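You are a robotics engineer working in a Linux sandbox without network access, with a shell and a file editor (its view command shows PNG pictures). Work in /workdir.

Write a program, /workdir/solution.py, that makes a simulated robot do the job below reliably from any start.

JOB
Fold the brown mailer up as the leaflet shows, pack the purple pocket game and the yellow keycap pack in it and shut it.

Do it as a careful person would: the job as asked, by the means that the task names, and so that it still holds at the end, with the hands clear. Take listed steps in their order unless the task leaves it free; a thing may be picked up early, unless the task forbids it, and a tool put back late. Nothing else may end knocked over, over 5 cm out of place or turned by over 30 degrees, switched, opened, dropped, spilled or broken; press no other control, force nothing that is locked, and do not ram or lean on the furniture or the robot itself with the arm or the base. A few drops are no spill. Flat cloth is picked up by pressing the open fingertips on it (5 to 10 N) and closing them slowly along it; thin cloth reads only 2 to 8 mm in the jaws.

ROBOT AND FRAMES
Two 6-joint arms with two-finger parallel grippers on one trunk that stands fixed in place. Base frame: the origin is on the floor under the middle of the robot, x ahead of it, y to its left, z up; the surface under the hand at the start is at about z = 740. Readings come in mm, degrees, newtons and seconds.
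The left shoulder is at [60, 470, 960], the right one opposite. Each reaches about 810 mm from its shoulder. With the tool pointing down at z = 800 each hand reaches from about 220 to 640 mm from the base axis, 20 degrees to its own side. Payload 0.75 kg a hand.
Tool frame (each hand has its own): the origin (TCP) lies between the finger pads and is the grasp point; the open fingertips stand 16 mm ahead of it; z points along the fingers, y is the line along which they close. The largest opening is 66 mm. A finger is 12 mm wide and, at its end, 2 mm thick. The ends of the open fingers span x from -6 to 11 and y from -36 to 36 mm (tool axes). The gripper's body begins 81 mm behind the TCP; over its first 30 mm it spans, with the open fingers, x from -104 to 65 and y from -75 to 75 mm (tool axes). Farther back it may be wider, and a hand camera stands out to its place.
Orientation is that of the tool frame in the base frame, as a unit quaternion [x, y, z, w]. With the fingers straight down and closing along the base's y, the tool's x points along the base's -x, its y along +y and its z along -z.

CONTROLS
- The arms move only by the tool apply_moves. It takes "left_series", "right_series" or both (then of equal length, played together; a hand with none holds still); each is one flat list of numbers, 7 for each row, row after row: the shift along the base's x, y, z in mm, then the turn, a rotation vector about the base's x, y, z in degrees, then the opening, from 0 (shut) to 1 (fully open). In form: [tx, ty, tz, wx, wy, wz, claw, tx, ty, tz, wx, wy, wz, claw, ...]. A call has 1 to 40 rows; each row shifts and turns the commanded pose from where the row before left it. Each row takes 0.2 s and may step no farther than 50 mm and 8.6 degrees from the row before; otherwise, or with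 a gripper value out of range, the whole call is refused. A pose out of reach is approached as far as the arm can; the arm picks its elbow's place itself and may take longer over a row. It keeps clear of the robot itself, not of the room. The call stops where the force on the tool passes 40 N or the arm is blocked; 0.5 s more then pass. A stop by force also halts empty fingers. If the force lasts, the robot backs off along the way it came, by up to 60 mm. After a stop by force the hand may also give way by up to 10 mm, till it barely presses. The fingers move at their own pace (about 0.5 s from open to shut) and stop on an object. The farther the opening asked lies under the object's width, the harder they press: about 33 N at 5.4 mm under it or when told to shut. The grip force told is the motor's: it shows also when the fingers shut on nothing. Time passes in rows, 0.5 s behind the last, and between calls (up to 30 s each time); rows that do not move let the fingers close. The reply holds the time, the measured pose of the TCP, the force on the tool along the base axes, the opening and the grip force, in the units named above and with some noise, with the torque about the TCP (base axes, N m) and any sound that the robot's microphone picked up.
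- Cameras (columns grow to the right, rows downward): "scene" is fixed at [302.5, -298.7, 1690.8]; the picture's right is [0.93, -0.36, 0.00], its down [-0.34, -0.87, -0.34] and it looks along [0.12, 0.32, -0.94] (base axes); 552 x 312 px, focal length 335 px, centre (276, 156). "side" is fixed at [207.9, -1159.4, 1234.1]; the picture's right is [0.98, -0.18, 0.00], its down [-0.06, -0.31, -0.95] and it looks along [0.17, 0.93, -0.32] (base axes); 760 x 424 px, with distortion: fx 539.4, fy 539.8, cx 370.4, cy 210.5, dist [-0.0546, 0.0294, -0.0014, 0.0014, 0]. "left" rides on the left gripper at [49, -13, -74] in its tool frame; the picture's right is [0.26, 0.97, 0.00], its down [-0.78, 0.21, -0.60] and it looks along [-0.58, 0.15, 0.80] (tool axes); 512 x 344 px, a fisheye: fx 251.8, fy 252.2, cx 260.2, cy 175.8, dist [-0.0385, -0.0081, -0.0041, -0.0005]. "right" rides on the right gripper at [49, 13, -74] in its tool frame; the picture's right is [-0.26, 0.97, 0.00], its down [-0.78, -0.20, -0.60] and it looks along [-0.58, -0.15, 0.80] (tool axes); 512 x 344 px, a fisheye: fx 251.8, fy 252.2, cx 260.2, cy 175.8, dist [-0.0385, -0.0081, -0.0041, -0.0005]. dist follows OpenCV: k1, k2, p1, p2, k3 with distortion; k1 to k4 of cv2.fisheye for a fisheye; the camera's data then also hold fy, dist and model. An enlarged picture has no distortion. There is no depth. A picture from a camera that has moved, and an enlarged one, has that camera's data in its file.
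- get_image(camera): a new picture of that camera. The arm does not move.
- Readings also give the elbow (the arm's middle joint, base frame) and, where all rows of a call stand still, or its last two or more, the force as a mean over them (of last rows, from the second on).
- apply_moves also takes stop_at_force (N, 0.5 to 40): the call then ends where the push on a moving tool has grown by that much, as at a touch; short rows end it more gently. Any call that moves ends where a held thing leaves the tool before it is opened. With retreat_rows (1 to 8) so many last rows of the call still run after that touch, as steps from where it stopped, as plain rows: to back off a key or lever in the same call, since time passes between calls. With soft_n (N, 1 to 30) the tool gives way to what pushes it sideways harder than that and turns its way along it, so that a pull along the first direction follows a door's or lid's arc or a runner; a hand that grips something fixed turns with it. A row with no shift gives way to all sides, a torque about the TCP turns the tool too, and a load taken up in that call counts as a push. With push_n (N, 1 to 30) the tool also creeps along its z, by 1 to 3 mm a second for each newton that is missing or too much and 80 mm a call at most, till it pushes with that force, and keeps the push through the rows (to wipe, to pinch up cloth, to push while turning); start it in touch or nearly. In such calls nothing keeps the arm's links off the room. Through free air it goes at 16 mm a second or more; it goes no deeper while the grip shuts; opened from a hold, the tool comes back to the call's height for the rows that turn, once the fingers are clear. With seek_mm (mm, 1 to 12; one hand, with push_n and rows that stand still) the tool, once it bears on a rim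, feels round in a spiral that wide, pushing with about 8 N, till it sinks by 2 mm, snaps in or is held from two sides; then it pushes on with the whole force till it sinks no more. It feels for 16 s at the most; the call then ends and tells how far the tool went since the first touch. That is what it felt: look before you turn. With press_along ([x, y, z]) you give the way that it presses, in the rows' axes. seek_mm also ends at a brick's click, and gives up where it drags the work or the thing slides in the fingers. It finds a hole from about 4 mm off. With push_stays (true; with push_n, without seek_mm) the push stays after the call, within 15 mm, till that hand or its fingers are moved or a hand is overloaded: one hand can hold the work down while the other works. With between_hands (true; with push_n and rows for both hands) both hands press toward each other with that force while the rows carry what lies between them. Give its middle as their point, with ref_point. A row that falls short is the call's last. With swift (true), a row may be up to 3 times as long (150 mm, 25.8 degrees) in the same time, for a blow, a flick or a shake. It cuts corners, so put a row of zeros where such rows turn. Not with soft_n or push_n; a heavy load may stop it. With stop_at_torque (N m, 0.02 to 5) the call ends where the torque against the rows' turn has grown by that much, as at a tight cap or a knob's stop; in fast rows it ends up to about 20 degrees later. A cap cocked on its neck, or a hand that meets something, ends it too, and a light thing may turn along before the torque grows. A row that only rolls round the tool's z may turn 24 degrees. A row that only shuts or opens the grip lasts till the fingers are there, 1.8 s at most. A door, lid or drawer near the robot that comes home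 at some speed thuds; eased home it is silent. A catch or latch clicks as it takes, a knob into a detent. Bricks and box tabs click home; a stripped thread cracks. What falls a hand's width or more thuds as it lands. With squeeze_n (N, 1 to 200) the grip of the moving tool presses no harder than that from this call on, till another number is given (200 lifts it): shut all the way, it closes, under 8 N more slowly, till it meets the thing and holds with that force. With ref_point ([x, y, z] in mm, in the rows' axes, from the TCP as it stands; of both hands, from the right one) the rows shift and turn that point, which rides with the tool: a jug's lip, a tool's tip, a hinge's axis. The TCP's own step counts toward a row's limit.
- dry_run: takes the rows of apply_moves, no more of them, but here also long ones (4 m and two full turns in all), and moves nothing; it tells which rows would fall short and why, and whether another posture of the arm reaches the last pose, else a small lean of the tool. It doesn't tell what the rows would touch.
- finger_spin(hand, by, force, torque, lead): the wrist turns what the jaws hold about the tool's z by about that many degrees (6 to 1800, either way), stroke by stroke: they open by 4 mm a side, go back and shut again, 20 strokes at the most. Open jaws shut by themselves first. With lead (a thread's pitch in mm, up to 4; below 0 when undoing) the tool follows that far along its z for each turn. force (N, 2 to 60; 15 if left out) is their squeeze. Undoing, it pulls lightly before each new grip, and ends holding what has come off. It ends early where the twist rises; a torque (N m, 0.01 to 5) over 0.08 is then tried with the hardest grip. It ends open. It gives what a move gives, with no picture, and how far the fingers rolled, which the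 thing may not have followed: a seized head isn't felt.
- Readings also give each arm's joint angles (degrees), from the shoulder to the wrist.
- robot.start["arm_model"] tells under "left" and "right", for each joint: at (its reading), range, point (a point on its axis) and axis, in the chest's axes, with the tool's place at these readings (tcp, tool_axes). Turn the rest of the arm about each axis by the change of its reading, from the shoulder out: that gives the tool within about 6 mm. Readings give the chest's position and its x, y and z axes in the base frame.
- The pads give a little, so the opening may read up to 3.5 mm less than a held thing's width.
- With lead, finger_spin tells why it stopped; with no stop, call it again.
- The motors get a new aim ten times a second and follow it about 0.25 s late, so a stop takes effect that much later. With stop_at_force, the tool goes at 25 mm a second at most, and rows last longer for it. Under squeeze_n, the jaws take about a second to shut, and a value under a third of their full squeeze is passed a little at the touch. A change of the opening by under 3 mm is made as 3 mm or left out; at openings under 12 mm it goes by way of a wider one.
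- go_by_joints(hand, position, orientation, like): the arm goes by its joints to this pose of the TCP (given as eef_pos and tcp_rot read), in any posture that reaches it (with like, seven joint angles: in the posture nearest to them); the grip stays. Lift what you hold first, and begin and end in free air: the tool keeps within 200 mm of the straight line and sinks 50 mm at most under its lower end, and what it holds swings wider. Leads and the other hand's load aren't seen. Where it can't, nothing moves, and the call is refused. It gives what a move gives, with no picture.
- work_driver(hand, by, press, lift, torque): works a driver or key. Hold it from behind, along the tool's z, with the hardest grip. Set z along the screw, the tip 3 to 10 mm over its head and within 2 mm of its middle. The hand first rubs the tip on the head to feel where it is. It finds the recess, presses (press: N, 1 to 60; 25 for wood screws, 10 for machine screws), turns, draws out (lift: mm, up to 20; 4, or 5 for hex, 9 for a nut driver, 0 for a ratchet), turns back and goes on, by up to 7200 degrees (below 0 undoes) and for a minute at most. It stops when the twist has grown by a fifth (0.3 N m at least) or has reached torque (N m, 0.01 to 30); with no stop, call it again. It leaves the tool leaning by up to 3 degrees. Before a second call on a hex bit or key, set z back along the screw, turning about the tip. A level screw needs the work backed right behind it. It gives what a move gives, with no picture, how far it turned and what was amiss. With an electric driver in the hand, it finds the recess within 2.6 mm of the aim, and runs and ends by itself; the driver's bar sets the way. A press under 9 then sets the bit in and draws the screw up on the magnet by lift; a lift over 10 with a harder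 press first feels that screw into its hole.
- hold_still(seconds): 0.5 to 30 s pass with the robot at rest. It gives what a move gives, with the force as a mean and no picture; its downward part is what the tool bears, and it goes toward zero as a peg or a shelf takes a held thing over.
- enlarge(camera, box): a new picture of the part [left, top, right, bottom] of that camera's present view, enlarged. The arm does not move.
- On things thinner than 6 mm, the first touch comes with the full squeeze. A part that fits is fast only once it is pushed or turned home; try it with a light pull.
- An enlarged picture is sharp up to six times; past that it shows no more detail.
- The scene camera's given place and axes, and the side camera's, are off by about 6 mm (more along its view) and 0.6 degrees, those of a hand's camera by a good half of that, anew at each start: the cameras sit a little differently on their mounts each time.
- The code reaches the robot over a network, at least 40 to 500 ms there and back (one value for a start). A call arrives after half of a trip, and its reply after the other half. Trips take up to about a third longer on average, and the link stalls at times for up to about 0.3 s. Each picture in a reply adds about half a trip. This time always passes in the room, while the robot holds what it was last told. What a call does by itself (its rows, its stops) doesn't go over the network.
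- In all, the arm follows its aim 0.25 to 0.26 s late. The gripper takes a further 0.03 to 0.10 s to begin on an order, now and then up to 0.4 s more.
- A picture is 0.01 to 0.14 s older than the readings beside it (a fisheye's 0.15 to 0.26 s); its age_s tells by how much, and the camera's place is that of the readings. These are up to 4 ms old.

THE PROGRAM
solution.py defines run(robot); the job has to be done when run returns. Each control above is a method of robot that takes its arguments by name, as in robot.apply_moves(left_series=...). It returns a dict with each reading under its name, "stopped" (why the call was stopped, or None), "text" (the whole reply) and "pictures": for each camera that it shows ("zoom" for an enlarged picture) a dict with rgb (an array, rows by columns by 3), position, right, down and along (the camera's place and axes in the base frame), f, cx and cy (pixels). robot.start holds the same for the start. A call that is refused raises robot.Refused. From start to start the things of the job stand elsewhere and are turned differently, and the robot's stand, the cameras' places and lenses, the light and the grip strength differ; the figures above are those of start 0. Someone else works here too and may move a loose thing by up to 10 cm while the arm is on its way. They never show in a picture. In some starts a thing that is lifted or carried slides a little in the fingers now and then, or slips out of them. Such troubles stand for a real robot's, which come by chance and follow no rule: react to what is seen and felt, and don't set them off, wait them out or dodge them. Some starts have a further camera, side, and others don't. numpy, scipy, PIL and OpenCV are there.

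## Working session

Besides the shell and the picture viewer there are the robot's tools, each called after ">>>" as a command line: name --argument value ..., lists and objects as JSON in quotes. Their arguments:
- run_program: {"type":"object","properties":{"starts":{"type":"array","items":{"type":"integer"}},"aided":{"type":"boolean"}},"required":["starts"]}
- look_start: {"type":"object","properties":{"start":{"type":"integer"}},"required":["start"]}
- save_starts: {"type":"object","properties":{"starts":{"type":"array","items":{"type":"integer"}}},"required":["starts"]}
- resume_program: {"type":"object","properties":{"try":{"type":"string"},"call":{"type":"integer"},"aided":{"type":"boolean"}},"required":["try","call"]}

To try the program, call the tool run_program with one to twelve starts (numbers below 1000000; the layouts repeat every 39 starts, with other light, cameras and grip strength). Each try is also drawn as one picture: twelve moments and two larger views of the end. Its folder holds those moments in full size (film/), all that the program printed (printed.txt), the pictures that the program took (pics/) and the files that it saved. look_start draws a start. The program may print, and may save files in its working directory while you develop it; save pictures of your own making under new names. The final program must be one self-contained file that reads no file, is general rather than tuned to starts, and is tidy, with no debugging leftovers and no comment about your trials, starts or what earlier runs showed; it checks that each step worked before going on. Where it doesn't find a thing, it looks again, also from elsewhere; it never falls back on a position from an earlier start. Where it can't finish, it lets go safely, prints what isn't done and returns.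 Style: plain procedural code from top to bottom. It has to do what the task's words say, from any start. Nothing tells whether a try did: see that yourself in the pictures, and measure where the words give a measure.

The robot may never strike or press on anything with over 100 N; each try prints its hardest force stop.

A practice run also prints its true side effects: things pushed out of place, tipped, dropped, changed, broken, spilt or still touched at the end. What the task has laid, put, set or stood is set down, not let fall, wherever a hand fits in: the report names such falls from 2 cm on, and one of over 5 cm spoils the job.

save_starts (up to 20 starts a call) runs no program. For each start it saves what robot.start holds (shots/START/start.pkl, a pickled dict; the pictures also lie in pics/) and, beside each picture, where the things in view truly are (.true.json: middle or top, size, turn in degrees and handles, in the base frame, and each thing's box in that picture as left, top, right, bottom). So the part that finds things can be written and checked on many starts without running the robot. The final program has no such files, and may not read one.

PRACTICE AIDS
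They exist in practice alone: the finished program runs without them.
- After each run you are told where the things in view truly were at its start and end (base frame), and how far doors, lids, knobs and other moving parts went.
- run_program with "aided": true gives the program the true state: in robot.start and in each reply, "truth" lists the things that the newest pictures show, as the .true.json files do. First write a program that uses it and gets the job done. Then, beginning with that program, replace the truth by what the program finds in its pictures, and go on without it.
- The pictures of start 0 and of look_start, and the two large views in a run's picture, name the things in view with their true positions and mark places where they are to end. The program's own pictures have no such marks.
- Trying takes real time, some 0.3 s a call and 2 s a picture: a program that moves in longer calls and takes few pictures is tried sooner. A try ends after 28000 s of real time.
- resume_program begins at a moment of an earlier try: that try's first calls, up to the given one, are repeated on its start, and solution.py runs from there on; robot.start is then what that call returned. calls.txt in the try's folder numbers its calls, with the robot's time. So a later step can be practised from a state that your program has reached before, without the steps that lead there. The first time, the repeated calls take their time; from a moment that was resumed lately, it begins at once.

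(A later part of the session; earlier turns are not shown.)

```bash
cd /workdir; ls dev; wc -l dev/p[0-9]_*.py; cat dev/p1_model.py dev/p3_arm.py
```

```text
D.pkl
arm1.py
arm2.py
cal1.py
cal2.py
cal3.py
cal4.py
cal5.py
cal6.py
cal7.py
cal8.py
cal9.py
calopt.py
dbg.py
dry.py
e1.py
e10.py
e11.py
e12.py
e13.py
e14.py
e15.py
e16.py
e17.py
e18.py
e19.py
e2.py
e20.py
e21.py
e22.py
e23.py
e24.py
e25.py
e26.py
e27.py
e28.py
e29.py
e3.py
e4.py
e5.py
e6.py
e7.py
e8.py
e9.py
ears.py
f1.py
fr.pkl
geo.py
items0.py
lib0.py
lid.py
m.png
mk.sh
mont.py
off.py
old_p1.py
old_p2.py
old_p3.py
old_p3b.py
old_p4.py
outl.py
p1_model.py
p2_vision.py
p3_arm.py
p4_look.py
p5_moves.py
p6_folds.py
p7_job.py
plt.py
rect.png
side.py
t.py
t2.py
tab.py
tops.py
x4_moves.py
  165 dev/p1_model.py
  205 dev/p2_vision.py
  250 dev/p3_arm.py
  198 dev/p4_look.py
  185 dev/p5_moves.py
  255 dev/p6_folds.py
  186 dev/p7_job.py
 1444 total
"""Folds the brown mailer, packs the pocket game and the keycap pack in it, and shuts it."""
import re

import cv2
import numpy as np
from scipy.optimize import least_squares
from scipy.spatial.transform import Rotation as Rot

TABLE = 740.0
CARD = 3.0
HANDS = ("left", "right")
SIDE = {"left": 1, "right": -1}
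OTHER = {"left": "right", "right": "left"}


class Stuck(Exception):
    """A step that could not be done."""


# ---------------------------------------------------------------- geometry (mm and degrees)

def turn(vector):
    """Rotation matrix of a rotation vector."""
    return cv2.Rodrigues(np.radians(np.asarray(vector, float)))[0]


def turn_vector(matrix):
    return np.degrees(Rot.from_matrix(matrix).as_rotvec())


def rx(angle):
    return turn((angle, 0, 0))


def ry(angle):
    return turn((0, angle, 0))


def rz(angle):
    return turn((0, 0, angle))


def frame(position=(0, 0, 0), rotation=np.eye(3)):
    pose = np.eye(4)
    pose[:3, :3] = rotation
    pose[:3, 3] = position
    return pose


def twist(six):
    return frame(six[:3], turn(six[3:]))


def hinge(point, axis, angle):
    rotation = turn(np.asarray(axis, float) * angle)
    return frame(point - rotation @ point, rotation)


def carry(pose, points):
    return np.asarray(points, float) @ pose[:3, :3].T + pose[:3, 3]


def inverse(pose):
    return frame(-pose[:3, :3].T @ pose[:3, 3], pose[:3, :3].T)


def shifted(pose, shift):
    return frame(pose[:3, 3] + np.asarray(shift, float), pose[:3, :3])


def squared_up(columns):
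    left, _, right = np.linalg.svd(np.column_stack(columns))
    return left @ right


def on_table(place):
    """Frame of a thing that lies on the table at (x, y, yaw)."""
    return frame((place[0], place[1], TABLE), rz(place[2]))


def place_of(pose):
    return np.array([pose[0, 3], pose[1, 3], np.degrees(np.arctan2(pose[1, 0], pose[0, 0]))])


def steps(*keys, count=6):
    """Values in between the given tuples of numbers."""
    return [value for a, b in zip(keys, keys[1:]) for value in np.linspace(a, b, count + 1)[1:]]


# ---------------------------------------------------------------- shapes of the things
# Mailer frame: u runs from the front wall to the lid, v to the left, z up from the table.

def both_sides(half):
    return half + [(u, -v) for u, v in half[::-1]]


def fore_and_aft(half):
    return half + [(-u, v) for u, v in half[::-1]]


def die_cut():
    """Each panel's name, parent, point on its crease, way out from the crease and outline in the flat blank."""
    panels = [
        ("base", None, (0, 0), (1, 0), both_sides([(52.5, 83.2), (-52.5, 83.2)])),
        ("front", "base", (-52.5, 0), (-1, 0),
         both_sides([(-52.5, 80), (-109.5, 80), (-109.5, 10.5), (-103.5, 8.5), (-99.5, 3)])),
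        ("back", "base", (52.5, 0), (1, 0), both_sides([(109.5, 80), (52.5, 80)])),
        ("lid", "back", (109.5, 0), (1, 0), both_sides([(211.2, 72.5), (109.5, 72.5)])),
        ("flap", "lid", (211.2, 0), (1, 0),
         both_sides([(261.7, 45), (260, 53.3), (254.3, 61.7), (247.5, 65.8), (241, 67.2), (211.2, 67.2)])),
    ]
    ear = [(107, 80), (105.6, 103.2), (91.5, 127.7), (60, 127.7), (55.3, 123.3), (55.3, 80)]
    wing = [(204.5, 72.3), (187.7, 119.5), (155.6, 119.5), (143, 112.4), (131.6, 104), (122.3, 94.8),
            (115.7, 85.3), (112, 76), (111.7, 72.3)]
    inner = [(49.4, 147.1), (46.4, 201.7), (38.3, 201.7), (35.5, 204.5), (19.5, 204.5), (16.5, 201.7)]
    for hand, s in SIDE.items():
        for name, parent, crease, outline in (
            ("front ear", "front", 80, [(-u, v) for u, v in ear]),
            ("back ear", "back", 80, ear),
            ("outer", "base", 83.2, fore_and_aft([(52.5, 83.2), (54, 89), (54, 140.3)])),
            ("top", hand + " outer", 140.3, fore_and_aft([(49.7, 140.3), (49.4, 147.1)])),
            ("inner", hand + " top", 147.1, fore_and_aft(inner)),
            ("wing", "lid", 72.3, wing),
        ):
            panels.append((hand + " " + name, parent, (0, s * crease), (0, s), [(u, s * v) for u, v in outline]))
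    return panels


def make_shape(listed, thickness, colour, spacing):
    """Hinged plates, each with points along both of its rims and the direction of the edge there."""
    panels = {}
    for name, parent, crease, outward, outline in listed:
        outline, points, tangents = np.array(outline, float), [], []
        for a, b in zip(outline, np.roll(outline, -1, 0)):
            length = np.linalg.norm(b - a)
            count = max(round(length / spacing), 1)
            for k in range(count):
                points += [(*(a + (b - a) * (k + 0.5) / count), z) for z in (0, thickness)]
                tangents += [(*((b - a) / length), 0)] * 2
        panels[name] = {"parent": parent, "crease": np.array([*crease, thickness / 2]), "outline": outline,
                        "axis": np.cross([*outward, 0], [0, 0, 1.0]), "outward": np.array([*outward, 0.0]),
                        "rim": np.array(points), "tangents": np.array(tangents),
                        "line": [name] + (panels[parent]["line"] if parent else [])}
    corners = np.vstack([panel["outline"] for panel in panels.values()])
    return {"panels": panels, "thickness": thickness, "colour": colour, "corners": corners}


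def make_pack(length, width, height, colour):
    outline = both_sides([(length / 2, width / 2), (-length / 2, width / 2)])
    return {**make_shape([("base", None, (0, 0), (1, 0), outline)], height, colour, 2.5), "width": width}


MAILER = make_shape(die_cut(), CARD, "card", 5.0)
PANELS = MAILER["panels"]
PACKS = {"pocket game": make_pack(82, 56, 17, "purple"), "keycap pack": make_pack(90, 44, 17, "yellow")}


def panel_frames(folds, panels=PANELS):
    """Where each panel lies in its thing's frame, given the creases' angles."""
    frames = {None: np.eye(4)}
    for name, panel in panels.items():
        frames[name] = frames[panel["parent"]]
        if folds.get(name):
            frames[name] = frames[name] @ hinge(panel["crease"], panel["axis"], folds[name])
    return {name: frames[name] for name in panels}


# ---------------------------------------------------------------- the arms
# A hand's pose is that of its fingertips. A "chain" is an arm as the robot takes it to be, an "arm" is as calibrated.

JOINTS = [0, 1, 3, 4, 5, 6]
FRICTION = np.array([0.17, 1.0, 0.38, 0.17, 0.2, 0.21])     # degrees by which a joint trails its aim
STIFFNESS = np.array([43, 265, 227, 78, 37, 10.4])          # N m per radian
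TIP = frame((0, 0, 16))
DOWN = np.diag([-1.0, 1.0, -1.0])
WIDEST = 66.0


def new_state(robot):
    """All that the program knows: about the arms, the cameras, the mailer and the packs."""
    start = robot.start
    state = {"robot": robot, "reply": start, "lenses": start["pictures"], "folds": {}, "packs": {}, "sights": [],
             "mount": {name: np.zeros(6) for name in start["pictures"]},
             "chain": {}, "arm": {}, "errors": {}, "weight": {}, "command": {}, "doubt": {}, "last": {}}
    chest = frame(start["chest position"], np.array(start["chest axes"]).T)
    for hand in HANDS:
        model = start["arm_model"][hand]
        axes = np.array(model["axis"])[JOINTS]
        state["chain"][hand] = {
            "at": np.array(model["at"])[JOINTS], "range": np.array(model["range"])[JOINTS],
            "points": carry(chest, np.array(model["point"])[JOINTS]),
            "axes": axes / np.linalg.norm(axes, axis=1, keepdims=True) @ chest[:3, :3].T,
            "tip": chest @ frame(model["tcp"], squared_up(model["tool_axes"])) @ TIP}
        state["arm"][hand], state["errors"][hand], state["weight"][hand] = state["chain"][hand], np.zeros(12), 1.0
        guess_command(state, hand)
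    return state


def corrected(chain, errors):
    """The chain with offsets on its six joints and with its shoulder shifted and tilted."""
    shoulder = frame(chain["points"][1])
    shift = shoulder @ twist(errors[6:]) @ inverse(shoulder)
    return {**chain, "at": chain["at"] - errors[:6], "points": carry(shift, chain["points"]),
            "axes": chain["axes"] @ shift[:3, :3].T, "tip": shift @ chain["tip"]}


def forward(chain, angles):
    """Pose of the fingertips, its change per radian of each joint, and the places of the joints."""
    pose, points, axes = np.eye(4), [], []
    for point, axis, angle in zip(chain["points"], chain["axes"], angles - chain["at"]):
        points.append(pose[:3, :3] @ point + pose[:3, 3])
        axes.append(pose[:3, :3] @ axis)
        pose = pose @ hinge(point, axis, angle)
    pose = pose @ chain["tip"]
    axes, points = np.array(axes), np.array(points)
    return pose, np.vstack([np.cross(axes, pose[:3, 3] - points).T, axes.T]), points


def sag(chain, angles):
    """Degrees by which the arm's weight pulls each joint off its aim."""
    pose, jacobian, points = forward(chain, angles)
    levers = np.tile(27.0 * pose[:3, 2], (6, 1))
    levers[:2] += 1.02 * (points[2] - points[:2])
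    levers[:3] += 0.8 * (points[4] - points[:3])
    return np.degrees((jacobian[3:].T * np.cross(levers, [0, 0, -9.81e-3])).sum(1) / STIFFNESS)


def solve_joints(chain, goal, angles):
    """Joint angles for a pose; out of reach the hand leans rather than fall short."""
    weights = np.array([1, 1, 1, 60, 60, 60.0])
    low, high = chain["range"][:, 0] + 4, chain["range"][:, 1] - 4
    low[2] = 26
    angles = np.clip(angles, low, high)
    for _ in range(25):
        pose, jacobian, _ = forward(chain, angles)
        miss = weights * np.r_[goal[:3, 3] - pose[:3, 3], cv2.Rodrigues(goal[:3, :3] @ pose[:3, :3].T)[0][:, 0]]
        slope = jacobian * weights[:, None]
        for _ in range(2):
            step = np.degrees(np.linalg.solve(slope.T @ slope + 4.0 * np.eye(6), slope.T @ miss))
            slope[:, ((angles <= low) & (step < 0)) | ((angles >= high) & (step > 0))] = 0
        angles = np.clip(angles + step * min(1, 15 / (np.abs(step).max() + 1e-9)), low, high)
        if np.abs(step).max() < 0.01:
            break
    return angles


def posture(chain, goal):
    """The joint angles for a pose, with the wrist bent the usual way."""
    guess = np.array([45.0, 40, 100, 0, 55, 0])
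    for _ in range(3):
        points = forward(chain, guess)[2]
        wrist = np.linalg.norm(forward(chain, guess)[0][:3, 3] - points[4])
        miss = goal[:3, 3] - wrist * goal[:3, 2] - points[4]
        axes = forward(chain, guess)[1][3:, :3].T
        guess[:3] += np.clip(np.degrees(np.linalg.lstsq(np.cross(axes, points[4] - points[:3]).T, miss, rcond=0.02)[0]), -25, 25)
    tries = [np.r_[guess[:3], forearm, bend, roll] for forearm in range(-60, 151, 30) for bend in (30, 70)
             for roll in range(-160, 161, 40)]
    return solve_joints(chain, goal, max(tries, key=lambda q: (forward(chain, q)[0][:3, :3] * goal[:3, :3]).sum()))


def read_joints(state, hand):
    return np.array(state["reply"][hand + "_joint angles"], float)[JOINTS]


def hand_pose(state, hand):
    """Where the fingertips truly are."""
    return forward(state["arm"][hand], read_joints(state, hand))[0]


def guess_command(state, hand):
    """Takes the commanded pose, which no reading tells, to be the one that holds the arm where it is."""
    chain, angles = state["chain"][hand], read_joints(state, hand)
    state["command"][hand] = forward(chain, angles - state["weight"][hand] * sag(chain, angles))[0] @ inverse(TIP)
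    state["doubt"][hand] = np.diag(np.array([4, 4, 5, 0.7, 0.7, 0.7, 0.15]) ** 2)
    state["last"][hand] = None


def learn_command(state, hand, expected, trusted):
    """Kalman step for the commanded pose and the arm's weight, from where a free move has ended."""
    chain, angles = state["chain"][hand], read_joints(state, hand)
    pose, jacobian, _ = forward(chain, angles)
    effect = np.zeros((6, 6))
    effect[:3, :3] = np.eye(3)
    effect[3:, 3:] = np.radians(pose[:3, :3])
    effect[:3, 3:] = np.cross(effect[3:, 3:].T, pose[:3, :3] @ TIP[:3, 3]).T
    slope = np.column_stack([np.degrees(np.linalg.pinv(jacobian) @ effect), sag(chain, angles)])
    noise = np.array([0.12, 0.14, 0.14, 0.2, 0.2, 0.2]) * np.where(trusted, 1, 20)
    noise[[3, 5]] /= max(abs(np.sin(np.radians(angles[4]))), 0.01)
    doubt = state["doubt"][hand] + np.diag(np.array([0.1, 0.1, 0.1, 0.02, 0.02, 0.02, 0]) ** 2)
    spread = slope @ doubt @ slope.T + np.diag(noise ** 2)
    miss = angles - expected
    surprise = miss @ np.linalg.solve(spread, miss) / 15
    gain = doubt @ slope.T @ np.linalg.inv(spread + max(surprise - 1, 0) * np.diag(noise ** 2))
    change, command = gain @ miss, state["command"][hand]
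    state["doubt"][hand] = (np.eye(7) - gain @ slope) @ doubt
    state["command"][hand] = frame(command[:3, 3] + change[:3], command[:3, :3] @ turn(change[3:6]))
    state["weight"][hand] += change[6]


def between(start, goal, count):
    spin = turn_vector(goal[:3, :3] @ start[:3, :3].T)
    return [frame(start[:3, 3] + (goal[:3, 3] - start[:3, 3]) * k / count, turn(spin * k / count) @ start[:3, :3])
            for k in range(1, count + 1)]


def rows_needed(start, goal, step):
    spin = np.linalg.norm(turn_vector(goal[:3, :3] @ start[:3, :3].T))
    return int(max(1, np.ceil(np.linalg.norm(goal[:3, 3] - start[:3, 3]) / step), np.ceil(spin / min(7, step / 2 + 1))))


def by_joints(chain, first, last, step):
    """A straight way for the fingertips on which the wrist turns evenly from one posture to the other."""
    start, goal = forward(chain, first)[0][:3, 3], forward(chain, last)[0][:3, 3]
    count = int(max(np.abs(last - first).max() / 7, np.linalg.norm(goal - start) / step)) + 1
    return [frame(start + (goal - start) * part, forward(chain, first + (last - first) * part)[0][:3, :3])
            for part in np.arange(1, count) / count]


def row(pose, opening=0.0, force=(0, 0, 0)):
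    """A fingertip pose with the opening and the force that the tips are to put on what they touch."""
    return pose, float(opening), np.array(force, float)


def plan_aims(state, hand, path):
    """Joint aims for the rows: each leads its joint by its friction, its weight and the force wanted."""
    chain, arm, angles = state["chain"][hand], state["arm"][hand], read_joints(state, hand)
    lead, aims = np.zeros(6), []
    for pose, _, force in path:
        wanted = solve_joints(arm, pose, angles)
        lead = np.clip(lead + 6 * (wanted - angles), -FRICTION, FRICTION)
        angles = wanted
        load = np.degrees(forward(arm, angles)[1][:3].T @ force / 1000 / STIFFNESS)
        rest = angles + load - state["weight"][hand] * sag(chain, angles)
        aims.append(rest + lead)
    return aims + [aims[-1], aims[-1], rest], angles, np.abs(lead) > 0.99 * FRICTION


def play(state, paths, touching, options):
    """Sends the paths to the arms; returns how many of their rows were done."""
    count = len(next(iter(paths.values())))
    plans = {hand: plan_aims(state, hand, path) for hand, path in paths.items()}
    tools = {hand: [state["command"][hand]] + [forward(state["chain"][hand], aim)[0] @ inverse(TIP) for aim in plan[0]]
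             for hand, plan in plans.items()}
    rows, source = {hand: [] for hand in paths}, []
    for k in range(count + 3):
        moves = {hand: np.r_[tool[k + 1][:3, 3] - tool[k][:3, 3],
                             turn_vector(tool[k + 1][:3, :3] @ tool[k][:3, :3].T)] for hand, tool in tools.items()}
        parts = int(max(max(np.linalg.norm(m[:3]) / 48, np.linalg.norm(m[3:]) / 8.3) for m in moves.values())) + 1
        source += [min(k, count - 1)] * parts
        for hand, step in moves.items():
            rows[hand] += [[*(step / parts), np.clip(paths[hand][source[-1]][1] / WIDEST, 0, 1)]] * parts
    for first in range(0, len(source), 40):
        series = {hand + "_series": np.ravel(rows[hand][first:first + 40]).tolist() for hand in rows}
        state["reply"] = state["robot"].apply_moves(**series, **options)
        stopped = state["reply"]["stopped"]
        if stopped:
            number = re.search(r"row (\d+)", stopped)
            done = source[min(first + int(number.group(1)) - 1 if number else first, len(source) - 1)]
            for hand in HANDS:
                guess_command(state, hand)
            return done
    for hand, (_, wanted, moved) in plans.items():
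        state["command"][hand] = tools[hand][-1]
        state["last"][hand] = paths[hand][-1]
        if hand not in touching and not paths[hand][-1][2].any():
            learn_command(state, hand, wanted, moved)
    return count


def follow(state, paths, touching=(), carrying=False, **options):
    """Plays rows for one hand or both; a hand in touching may be held up by what it touches."""
    for _ in range(4):
        count = max(len(path) for path in paths.values())
        paths = {hand: list(path) + [path[-1]] * (count - len(path)) for hand, path in paths.items()}
        resting = {hand: [last] for hand, last in state["last"].items() if last and hand not in paths}
        done = play(state, paths, touching, options)
        if done == count:
            return True
        if carrying or "left the tool" not in state["reply"]["stopped"]:
            break
        paths, touching = {**resting, **{hand: path[done:] for hand, path in paths.items()}}, HANDS
    return False


def route(state, hand, stops, step):
    """Rows from where the hand was last sent through the stops, step mm apart."""
    chain = state["arm"][hand]
    pose, _, force = state["last"][hand] or row(hand_pose(state, hand))
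    angles = solve_joints(chain, pose, read_joints(state, hand))
    path = []
    for goal, goal_opening, goal_force in stops:
        poses = between(pose, goal, rows_needed(pose, goal, step))
        if len(poses) > 2 and not np.allclose(pose[:3, :3], goal[:3, :3], atol=0.1):
            first, angles = angles, posture(chain, goal)
            if np.abs(angles - first)[3:].max() > 60:
                poses = by_joints(chain, first, angles, step) + [goal]
        else:
            angles = solve_joints(chain, goal, angles)
        for k, between_pose in enumerate(poses, 1):
            path.append((between_pose, goal_opening, force + (goal_force - force) * k / len(poses)))
        pose, force = goal, goal_force
    return path


def move(state, step=30, touching=(), **stops):
    return follow(state, {hand: route(state, hand, way, step) for hand, way in stops.items()}, touching)


def rest(state, seconds):
    state["reply"] = state["robot"].hold_still(seconds=seconds)


def lean(hand, outward=0.0, away=0.0, roll=0.0):
    """Tool axes: rolled, then leaning away from the robot and out to the hand's own side."""
    return rx(-SIDE[hand] * outward) @ ry(away) @ rz(SIDE[hand] * roll) @ DOWN
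```

```bash
cd /workdir; cat dev/p2_vision.py dev/p4_look.py
```

```text
# ---------------------------------------------------------------- pictures

TABLE_GREEN = np.array([122, 145, 128], np.float32)


def camera_frame(picture):
    return frame(picture["position"], squared_up([picture["right"], picture["down"], picture["along"]]))


def pixels(picture, local):
    """Pixels of points that are given in the camera's own frame."""
    x, y, z = np.moveaxis(np.asarray(local, float), -1, 0)
    k = picture.get("dist")
    if picture.get("model") == "fisheye":
        radius = np.hypot(x, y) + 1e-9
        angle = np.minimum(np.arctan2(radius, z), 1.45)
        t = angle ** 2
        scale = angle * (1 + t * (k[0] + t * (k[1] + t * (k[2] + t * k[3])))) / radius
        a, b = x * scale, y * scale
    else:
        a, b = x / np.maximum(z, 1.0), y / np.maximum(z, 1.0)
        if k is not None:
            t = np.minimum(a * a + b * b, 2.0)
            scale = 1 + t * (k[0] + t * (k[1] + t * k[4]))
            a, b = (a * scale + 2 * k[2] * a * b + k[3] * (t + 2 * a * a),
                    b * scale + k[2] * (t + 2 * b * b) + 2 * k[3] * a * b)
    return np.stack([a * picture["f"] + picture["cx"], b * picture.get("fy", picture["f"]) + picture["cy"]], -1)


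def sample(image, spots):
    spots = np.clip(spots, -9, 9999).astype(np.float32)
    return cv2.remap(image, spots[..., 0], spots[..., 1], cv2.INTER_LINEAR)


def over_work_area(picture, camera):
    """Mask of the pixels whose rays end on the table in front of the robot."""
    height, width = picture["rgb"].shape[:2]
    a, b = np.meshgrid(np.arange(width) - picture["cx"], np.arange(height) - picture["cy"])
    radius = np.hypot(a, b) + 1e-6
    depth = radius / np.tan(radius / picture["f"]) if picture.get("model") == "fisheye" else picture["f"] + 0 * a
    rays = np.stack([a, b, depth], -1) @ camera[:3, :3].T
    ends = camera[:2, 3] + rays[..., :2] * (camera[2, 3] - TABLE) / np.maximum(-rays[..., 2:], 1e-6)
    return (np.abs(ends - (420, 0)) < (190, 520)).all(-1)


def make_view(picture, camera):
    """A picture as maps of card, purple and yellow: 1 for that colour, -1 for the table, 0 for the grey robot."""
    raw = cv2.GaussianBlur(picture["rgb"].astype(np.float32), (0, 0), 0.8)
    area = over_work_area(picture, camera)
    colours = raw[area & (raw.sum(-1) > 150)]
    table = TABLE_GREEN
    if len(colours) > 300:
        redness = (colours[:, 0] - colours[:, 1]) / colours.sum(1)
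        table = np.median(colours[redness < np.percentile(redness, 5) + 0.025], axis=0)
    red, green, blue = np.moveaxis(raw * TABLE_GREEN / table, -1, 0)
    total = red + green + blue + 30
    card = (red - green) / total / 0.057 + np.clip((raw[..., 0] - 240) / 25, 0, 1)
    purple = (blue - green) / total / 0.04
    yellow = np.minimum(2 * card + 0.9, 2 - purple)
    grey = (total < 330) & (np.abs(card) < 0.45) & (np.abs(purple) < 0.5)
    return {"picture": picture, "camera": camera, "area": area, "card": card,
            "purple": np.minimum(purple, 3) * ~grey, "yellow": np.clip(yellow, -1.2, 2) * ~grey}


def votes(view, colour):
    """Firm votes for and against a colour; beyond the work area only those against count."""
    shade = view[colour]
    return (np.clip(2 * shade - 0.7, 0, 1) * view["area"] + np.clip(2 * shade + 0.7, -1, 0)).astype(np.float32)


def top_view(view, image, centre, half, cell, height):
    """An image laid out on a level plane: rows along x, columns along y."""
    xs, ys = np.meshgrid(*(centre[k] + np.arange(-half[k], half[k] + cell / 2, cell) for k in (0, 1)), indexing="ij")
    local = carry(inverse(view["camera"]), np.stack([xs, ys, np.full_like(xs, height)], -1))
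    spots = pixels(view["picture"], local)
    spots[local[..., 2] < 0.3 * np.linalg.norm(local, axis=-1)] = -9
    return sample(image, spots)


def fill(mask, corners):
    cv2.fillPoly(mask, [np.round(np.clip(corners, -9000, 9000) * 8).astype(np.int32)], 1, shift=3)


def silhouette(view, camera, shape, frames, scale=1):
    """Mask of a thing as the camera would see it."""
    mask = np.zeros(np.array(view["card"].shape) * scale, np.uint8)
    to_camera = inverse(camera)
    for name, panel in shape["panels"].items():
        outline = panel["outline"]
        dense = np.linspace(outline, np.roll(outline, -1, 0), 6, endpoint=False, axis=1).reshape(-1, 2)
        for z in np.linspace(0, shape["thickness"], int(shape["thickness"] / 2) + 2):
            local = carry(to_camera @ frames[name], np.column_stack([dense, np.full(len(dense), z)]))
            fill(mask, (pixels(view["picture"], local) + 0.5) * scale - 0.5)
    return mask


def placed(shape, pose, folds):
    return {name: pose @ local for name, local in panel_frames(folds, shape["panels"]).items()}


# ---------------------------------------------------------------- finding things

def search(shape, folds, views, centre, slack, yaws):
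    """The (x, y, yaw) at which a thing's colour fits best, and how well: 1 for each view that shows all of it."""
    cell, level = 4.0, TABLE + shape["thickness"] / 2
    size = int(np.linalg.norm(shape["corners"], axis=1).max() / cell) + 6
    half = np.array(slack) + size * cell
    tops = [top_view(view, votes(view, shape["colour"]), centre, half, cell, level) for view in views]
    best = (None, -np.inf)
    for yaw in yaws:
        frames, scores = placed(shape, on_table((*centre[:2], yaw)), folds), 0
        for view, top in zip(views, tops):
            eye, inside = view["camera"][:3, 3], np.zeros((2 * size + 1,) * 2, np.uint8)
            for name, panel in shape["panels"].items():
                corners = carry(frames[name], np.insert(panel["outline"], 2, shape["thickness"] / 2, axis=1))
                cast = eye + (corners - eye) * (eye[2] - level) / np.maximum(eye[2] - corners[:, 2:], 20)
                fill(inside, ((cast[:, :2] - centre[:2]) / cell + size)[:, ::-1])
            ring = cv2.dilate(inside, np.ones((11, 11), np.uint8)) - inside
            stencil = (inside / inside.sum() - ring / ring.sum()) / 2
            scores = scores + cv2.matchTemplate(top, stencil.astype(np.float32), cv2.TM_CCORR)
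        spot = np.array(np.unravel_index(scores.argmax(), scores.shape))
        if scores.max() > best[1]:
            best = (np.array([*(centre[:2] - np.array(slack) + spot * cell), yaw], float), float(scores.max()))
    return best


def outline_matches(view, camera, shape, frames, reach):
    """Points of the silhouette that have an edge to the table near them: panel, point, pixels per mm, miss."""
    picture, shade = view["picture"], view[shape["colour"]]
    mask = silhouette(view, camera, shape, frames, 2)
    names = np.concatenate([[name] * len(panel["rim"]) for name, panel in shape["panels"].items()])
    points = np.vstack([carry(frames[name], panel["rim"]) for name, panel in shape["panels"].items()])
    tangents = np.vstack([panel["tangents"] @ frames[name][:3, :3].T for name, panel in shape["panels"].items()])
    local = carry(inverse(camera), points)
    spots = pixels(picture, local)
    slopes = np.stack([pixels(picture, local + 0.1 * axis) - spots for axis in camera[:3, :3]], -1) * 10
    along = np.einsum("nij,nj->ni", slopes, tangents)
    normals = along[:, ::-1] * (1, -1) / (np.linalg.norm(along, axis=1, keepdims=True) + 1e-9)
    covered = sample(mask, (spots[:, None] + normals[:, None] * np.array([[1], [3], [-1], [-3]])) * 2 + 0.5) > 0
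    outward, inward = ~covered[:, :2].any(1), ~covered[:, 2:].any(1)
    normals[inward] *= -1
    twins = spots.reshape(-1, 2, 2)[:, ::-1].reshape(-1, 2)
    keep = (outward != inward) & (local[:, 2] > 15) & (((twins - spots) * normals).sum(1) <= 0)
    keep = np.flatnonzero(keep & (spots > 3).all(1) & (spots < np.array(shade.shape[::-1]) - 4).all(1))
    if not len(keep):
        return names[keep], points[keep], points[keep], np.zeros(0)
    offsets = np.arange(-reach - 3, reach + 3.01, 0.5)
    line = sample(shade, spots[keep, None] + normals[keep, None] * offsets[None, :, None])
    inside, outside = line[:, :-12], line[:, 12:]
    before, after = line[:, 6:-6] - (inside + outside) / 2, line[:, 7:-5] - (inside + outside) / 2
    crossing = (np.minimum(inside, -outside) > 0.44) & (before >= 0) & (after < 0)
    misses = np.where(crossing, offsets[6:-6] + 0.5 * before / np.where(crossing, before - after, 1), np.inf)
    miss = misses[np.arange(len(keep)), np.abs(misses).argmin(1)]
    keep, miss = keep[np.isfinite(miss)], miss[np.isfinite(miss)]
    return names[keep], points[keep], np.einsum("ni,nij->nj", normals[keep], slopes[keep]), miss


def motion(points, pulls, pose):
    """Pixels that matched points move per mm and degree of a twist of the frame that they ride on."""
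    return np.hstack([pulls @ pose[:3, :3], np.radians(np.cross(points - pose[:3, 3], pulls) @ pose[:3, :3])])


def fit_outline(shape, views, pose, folds, doubt, loose, reaches):
    """Robust least squares of a thing's pose, its loose creases and the cameras, from the edges in all views."""
    prior = np.concatenate([doubt, list(loose.values())] + [view["doubt"] for view in views])
    x, first = np.zeros(len(prior)), 6 + len(loose)
    for reach in reaches + (None,):
        fitted = {"pose": pose @ twist(x[:6]),
                  "folds": {**folds, **{name: folds.get(name, 0) + x[6 + k] for k, name in enumerate(loose)}},
                  "cameras": [view["camera"] @ twist(six) for view, six in zip(views, x[first:].reshape(-1, 6))]}
        if reach is None:
            break
        frames, rows, misses = placed(shape, fitted["pose"], fitted["folds"]), [], []
        for k, camera in enumerate(fitted["cameras"]):
            names, points, pulls, miss = outline_matches(views[k], camera, shape, frames, reach)
            slope = np.zeros((len(miss), len(x)))
            slope[:, :6] = motion(points, pulls, fitted["pose"])
            slope[:, first + 6 * k:first + 6 * k + 6] = -motion(points, pulls, camera)
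            for column, name in enumerate(loose, 6):
                riding = np.array([name in PANELS[panel]["line"] for panel in names], bool)
                about = motion(points, pulls, frames[name] @ frame(PANELS[name]["crease"]))
                slope[:, column] = riding * (about[:, 3:] @ PANELS[name]["axis"])
            rows.append(slope)
            misses.append(miss)
        slope, miss = np.vstack(rows), np.concatenate(misses)
        step, scale = np.zeros(len(x)), max(0.8, reach / 3)
        for _ in range(6):
            weight = 1 / (1 + ((slope @ step - miss) / scale) ** 2) ** 2 / (2 * scale) ** 2
            normal = slope.T @ (slope * weight[:, None]) + np.diag(prior ** -2.0)
            step = np.linalg.solve(normal, slope.T @ (weight * miss) - x / prior ** 2)
        x = x + step
    spread = np.linalg.inv(normal)
    return {**fitted, "spread": spread, "hits": int((np.abs(slope @ step - miss) < 1.2).sum()),
            "errors": dict(zip(loose, np.sqrt(np.diag(spread))[6:]))}


def agreement(views, pose, folds):
    """Square mm of card less square mm of table that the mailer's silhouette covers in all views."""
    total, frames = 0.0, placed(MAILER, pose, folds)
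    for view in views:
        grain = np.linalg.norm(view["camera"][:3, 3] - pose[:3, 3]) / view["picture"]["f"]
        total += (silhouette(view, view["camera"], MAILER, frames) * votes(view, "card")).sum() * grain ** 2
    return total


# ---------------------------------------------------------------- calibration
# A sight is a camera's pose as measured from the flat blank. Many sights give the joints' offsets,
# the cameras' errors on their mounts and the blank's place.

SIGHT_POSES = [(270, 140, 880, 20, -25, -15), (410, 290, 860, 55, -10, 165), (340, 140, 900, 50, -15, 60),
               (320, 220, 850, -5, -10, -75), (350, 330, 860, 60, 25, -45), (400, 140, 860, 0, 0, 170)]
ARM_DOUBT = np.array([1.2, 0.7, 0.7, 2.5, 2.5, 3.5, 6, 6, 0.7, 0.25, 0.25, 0.01])
LYING = np.array([30, 30, 0.3, 0.1, 0.1, 10])       # how a thing on the table may lie off its expected pose


def mount_doubt(name):
    return np.array([3, 3, 7, 0.35, 0.35, 0.35] if name in HANDS else [7, 7, 15, 0.6, 0.6, 0.6])


def camera_doubt(name):
    """How far a calibrated camera may still be off in one picture."""
    return np.repeat([0.8, 0.12] if name in HANDS else [0.4, 0.03], 3)


def true_camera(state, name, picture, angles):
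    camera = camera_frame(picture) @ twist(state["mount"][name])
    if name not in HANDS:
        return camera
    return forward(state["arm"][name], angles)[0] @ inverse(forward(state["chain"][name], angles)[0]) @ camera


def take_view(state, name, around=None):
    """A new picture; that of a fixed camera is enlarged around the given point."""
    robot, picture = state["robot"], None
    if name not in HANDS and around is not None:
        lens = state["lenses"][name]
        local = carry(inverse(camera_frame(lens)), around)
        size = np.array(lens["rgb"].shape[1::-1])
        half = np.minimum(290 * lens["f"] / np.linalg.norm(local), size / 2 - 1)
        middle = np.clip(pixels(lens, local), half, size - half)
        box = [int(edge) for edge in (*(middle - half), *(middle + half))]
        picture = robot.enlarge(camera=name, box=box)["pictures"]["zoom"]
    picture = picture or robot.get_image(camera=name)["pictures"][name]
    angles = read_joints(state, name) if name in HANDS else None
    view = make_view(picture, true_camera(state, name, picture, angles))
    return {**view, "name": name, "angles": angles, "doubt": camera_doubt(name)}


def fixed_cameras(state):
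    return [name for name in state["lenses"] if name not in HANDS]


def take_views(state, hands):
    middle = carry(on_table(state["place"]), (60, 0, 30))
    return [take_view(state, name, middle) for name in fixed_cameras(state) + list(hands)]


def measure_sight(view, place, rough):
    """The camera's pose in the blank's frame, with the weights of its six numbers; None if the blank isn't seen."""
    reaches, doubt = (6, 4, 3, 2, 2), 6 * camera_doubt("left")
    if rough:
        place = search(MAILER, {}, [view], place, (72, 72), place[2] + np.arange(-12, 13, 3))[0]
        reaches, doubt = (24, 16, 10) + reaches, np.repeat([15, 4], 3)
    fitted = fit_outline(MAILER, [{**view, "doubt": doubt}], on_table(place), {}, np.full(6, 0.01), {}, reaches)
    if fitted["hits"] < 70:
        return None
    spread = (fitted["spread"][6:, 6:] + np.diag(camera_doubt(view["name"]) ** 2) / 2) / 3
    return {"name": view["name"], "picture": view["picture"], "angles": view["angles"],
            "camera": inverse(fitted["pose"]) @ fitted["cameras"][0],
            "weights": np.linalg.inv(np.linalg.cholesky(spread))}


def adjust(state, groups):
    """Fits offsets, mounts and one place of the blank for each group of sights; returns the sights that agree."""
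    names = list(state["mount"])
    prior = np.concatenate([ARM_DOUBT] * 2 + [mount_doubt(name) for name in names])

    def misses(x):
        state["errors"] = dict(zip(HANDS, x[:24].reshape(2, 12)))
        state["arm"] = {hand: corrected(state["chain"][hand], state["errors"][hand]) for hand in HANDS}
        state["mount"] = dict(zip(names, x[24:len(prior)].reshape(-1, 6)))
        found = []
        for (_, sights), place in zip(groups, x[len(prior):].reshape(-1, 3)):
            for sight in sights:
                camera = true_camera(state, sight["name"], sight["picture"], sight["angles"])
                error = inverse(on_table(place) @ sight["camera"]) @ camera
                found.append(sight["weights"] @ np.r_[error[:3, 3], turn_vector(error[:3, :3])])
        return np.array(found).reshape(-1, 6)

    x = np.concatenate([*state["errors"].values(), *state["mount"].values(), *(place for place, _ in groups)])
    for tolerance in (50, 12, 6):
        trust = 1 / np.hypot(1, np.linalg.norm(misses(x), axis=1, keepdims=True) / tolerance) ** 2
        x = least_squares(lambda y: np.r_[(misses(y) * trust).ravel(), y[:len(prior)] / prior], x, max_nfev=4).x
    sizes = np.linalg.norm(misses(x), axis=1)
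    state["place"] = x[-3:]
    state["sizes"] = sizes  # DEV
    return [sight for sight, size in zip(sum((sights for _, sights in groups), []), sizes) if size < 10]


def learn_from(state, views, rough):
    """Adds the views' sights of the flat blank to the calibration; tells whether enough of them agree."""
    for searching in [True] * rough + [False]:
        sights = [measure_sight(view, state["place"], searching) for view in views]
        groups = state["sights"] + [(state["place"], [sight for sight in sights if sight])]
        if not groups[-1][1]:
            return False
        agreed = adjust(state, groups)
        for view in views:
            view["camera"] = true_camera(state, view["name"], view["picture"], view["angles"])
    if any(sum(sight["name"] == hand for sight in agreed) < len(SIGHT_POSES) - 1 for hand in HANDS):
        return False
    state["sights"] = groups[:-1] + [(state["place"], groups[-1][1])]
    return True


def calibrate(state):
    """Finds the blank and shows it to all cameras, to those of the hands from several sides; returns the views."""
    for _ in range(3):
        views = []
        for k, (x, y, z, *angles) in enumerate(SIGHT_POSES):
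            move(state, **{hand: [row(frame((x, SIDE[hand] * y, z), lean(hand, *angles)), WIDEST)] for hand in HANDS})
            views += [take_view(state, hand) for hand in HANDS]
            if k == 4:
                state["place"], _ = search(MAILER, {}, views, np.array([320, 0]), (160, 260), range(-60, 61, 4))
                views += take_views(state, ())
        if learn_from(state, views, True):
            return views
    raise Stuck("the flat mailer was not found")


# ---------------------------------------------------------------- looking

def look(state, hands, choices=({},)):
    """Updates the mailer's place and folds; choices are the folds that the last move may have left."""
    views, place, folds = take_views(state, hands), state["place"], state["folds"]
    for _ in range(2):
        scores = [agreement(views, on_table(place), {**folds, **choice}) for choice in choices]
        choice = choices[int(np.argmax(scores))]
        found, _ = search(MAILER, {**folds, **choice}, views, place, (120, 120), place[2] + np.arange(-32, 33, 4))
        if agreement(views, on_table(found), {**folds, **choice}) <= max(scores):
            break
        place = found
    folds = {**folds, **choice}
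    loose = {name: 8.0 if name in choice else 3.0 for name in folds}
    fitted = fit_outline(MAILER, views, on_table(place), folds, LYING, loose, (10, 6, 4, 3, 2, 2))
    state["fitted"] = fitted  # DEV
    if fitted["hits"] < 60:
        raise Stuck("the mailer was lost from sight")
    state["place"], state["folds"] = place_of(fitted["pose"]), fitted["folds"]
    return views


def hidden(view, things):
    """Mask of the given (shape, place, folds) in the view, with a margin."""
    masks = [silhouette(view, view["camera"], shape, placed(shape, on_table(place), folds)) for shape, place, folds in things]
    return cv2.dilate(np.max(masks, axis=0), np.ones((5, 5))) > 0


def known_things(state, but=None):
    packs = [(PACKS[name], place, {}) for name, place in state["packs"].items() if name != but]
    return [(MAILER, state["place"], state["folds"])] + packs


def find_pack(state, name, views, near=None):
    """Updates a pack's place from the views, searching the whole work area or only near a place."""
    shape = PACKS[name]
    if shape["colour"] == "yellow":
        views = [{**view, "yellow": np.where(hidden(view, known_things(state, name)), np.float32(-0.4), view["yellow"])}
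                 for view in views]
    centre, slack = (np.array([400, 0]), (220, 520)) if near is None else (near, (140, 140))
    place, score = search(shape, {}, views, centre, slack, range(0, 180, 10))
    fitted = fit_outline(shape, views, on_table(place), {}, LYING, {}, (12, 8, 5, 3, 2, 2))
    state["dev"] = score, fitted["hits"], np.sqrt(np.diag(fitted["spread"])[[0, 1, 5]])  # DEV
    if score < 0.45 or fitted["hits"] < 30:
        return False
    state["packs"][name] = place_of(fitted["pose"])
    return True


def survey(state, views):
    """Finds the packs, the table's near edge and the spots where the table is not free."""
    for name in PACKS:
        if not find_pack(state, name, views):
            raise Stuck("the " + name + " was not found")
    clear = 0
    for view in views:
        if view["name"] in HANDS:
            shade = np.where(hidden(view, known_things(state)), -1, np.clip(np.maximum(view["yellow"], view["purple"]), -1, 1))
            clear = clear - top_view(view, shade.astype(np.float32), (450, 0), (300, 520), 4, TABLE)
    blocked = cv2.morphologyEx((clear < 0.3).astype(np.uint8), cv2.MORPH_OPEN, np.ones((3, 3)))
    state["edge"] = 150 + 4 * np.argmax(blocked.mean(axis=1) < 0.3)
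    spots = np.argwhere(blocked) * 4 + (150, -520)
    state["blocked"] = spots[spots[:, 0] > state["edge"] + 20]


def room_ahead(state, y, yaw):
    """The farthest x at which the flat blank keeps clear of what stands behind it."""
    rim = carry(on_table((0, y, yaw)), np.vstack([panel["rim"][::2] for panel in PANELS.values()]))
    far = state["blocked"][state["blocked"][:, 0] > 440]
    gaps = np.where(np.abs(far[:, 1:] - rim[:, 1]) < 12, far[:, :1] - rim[:, 0], 999)
    return gaps.min(initial=999) - 14
```

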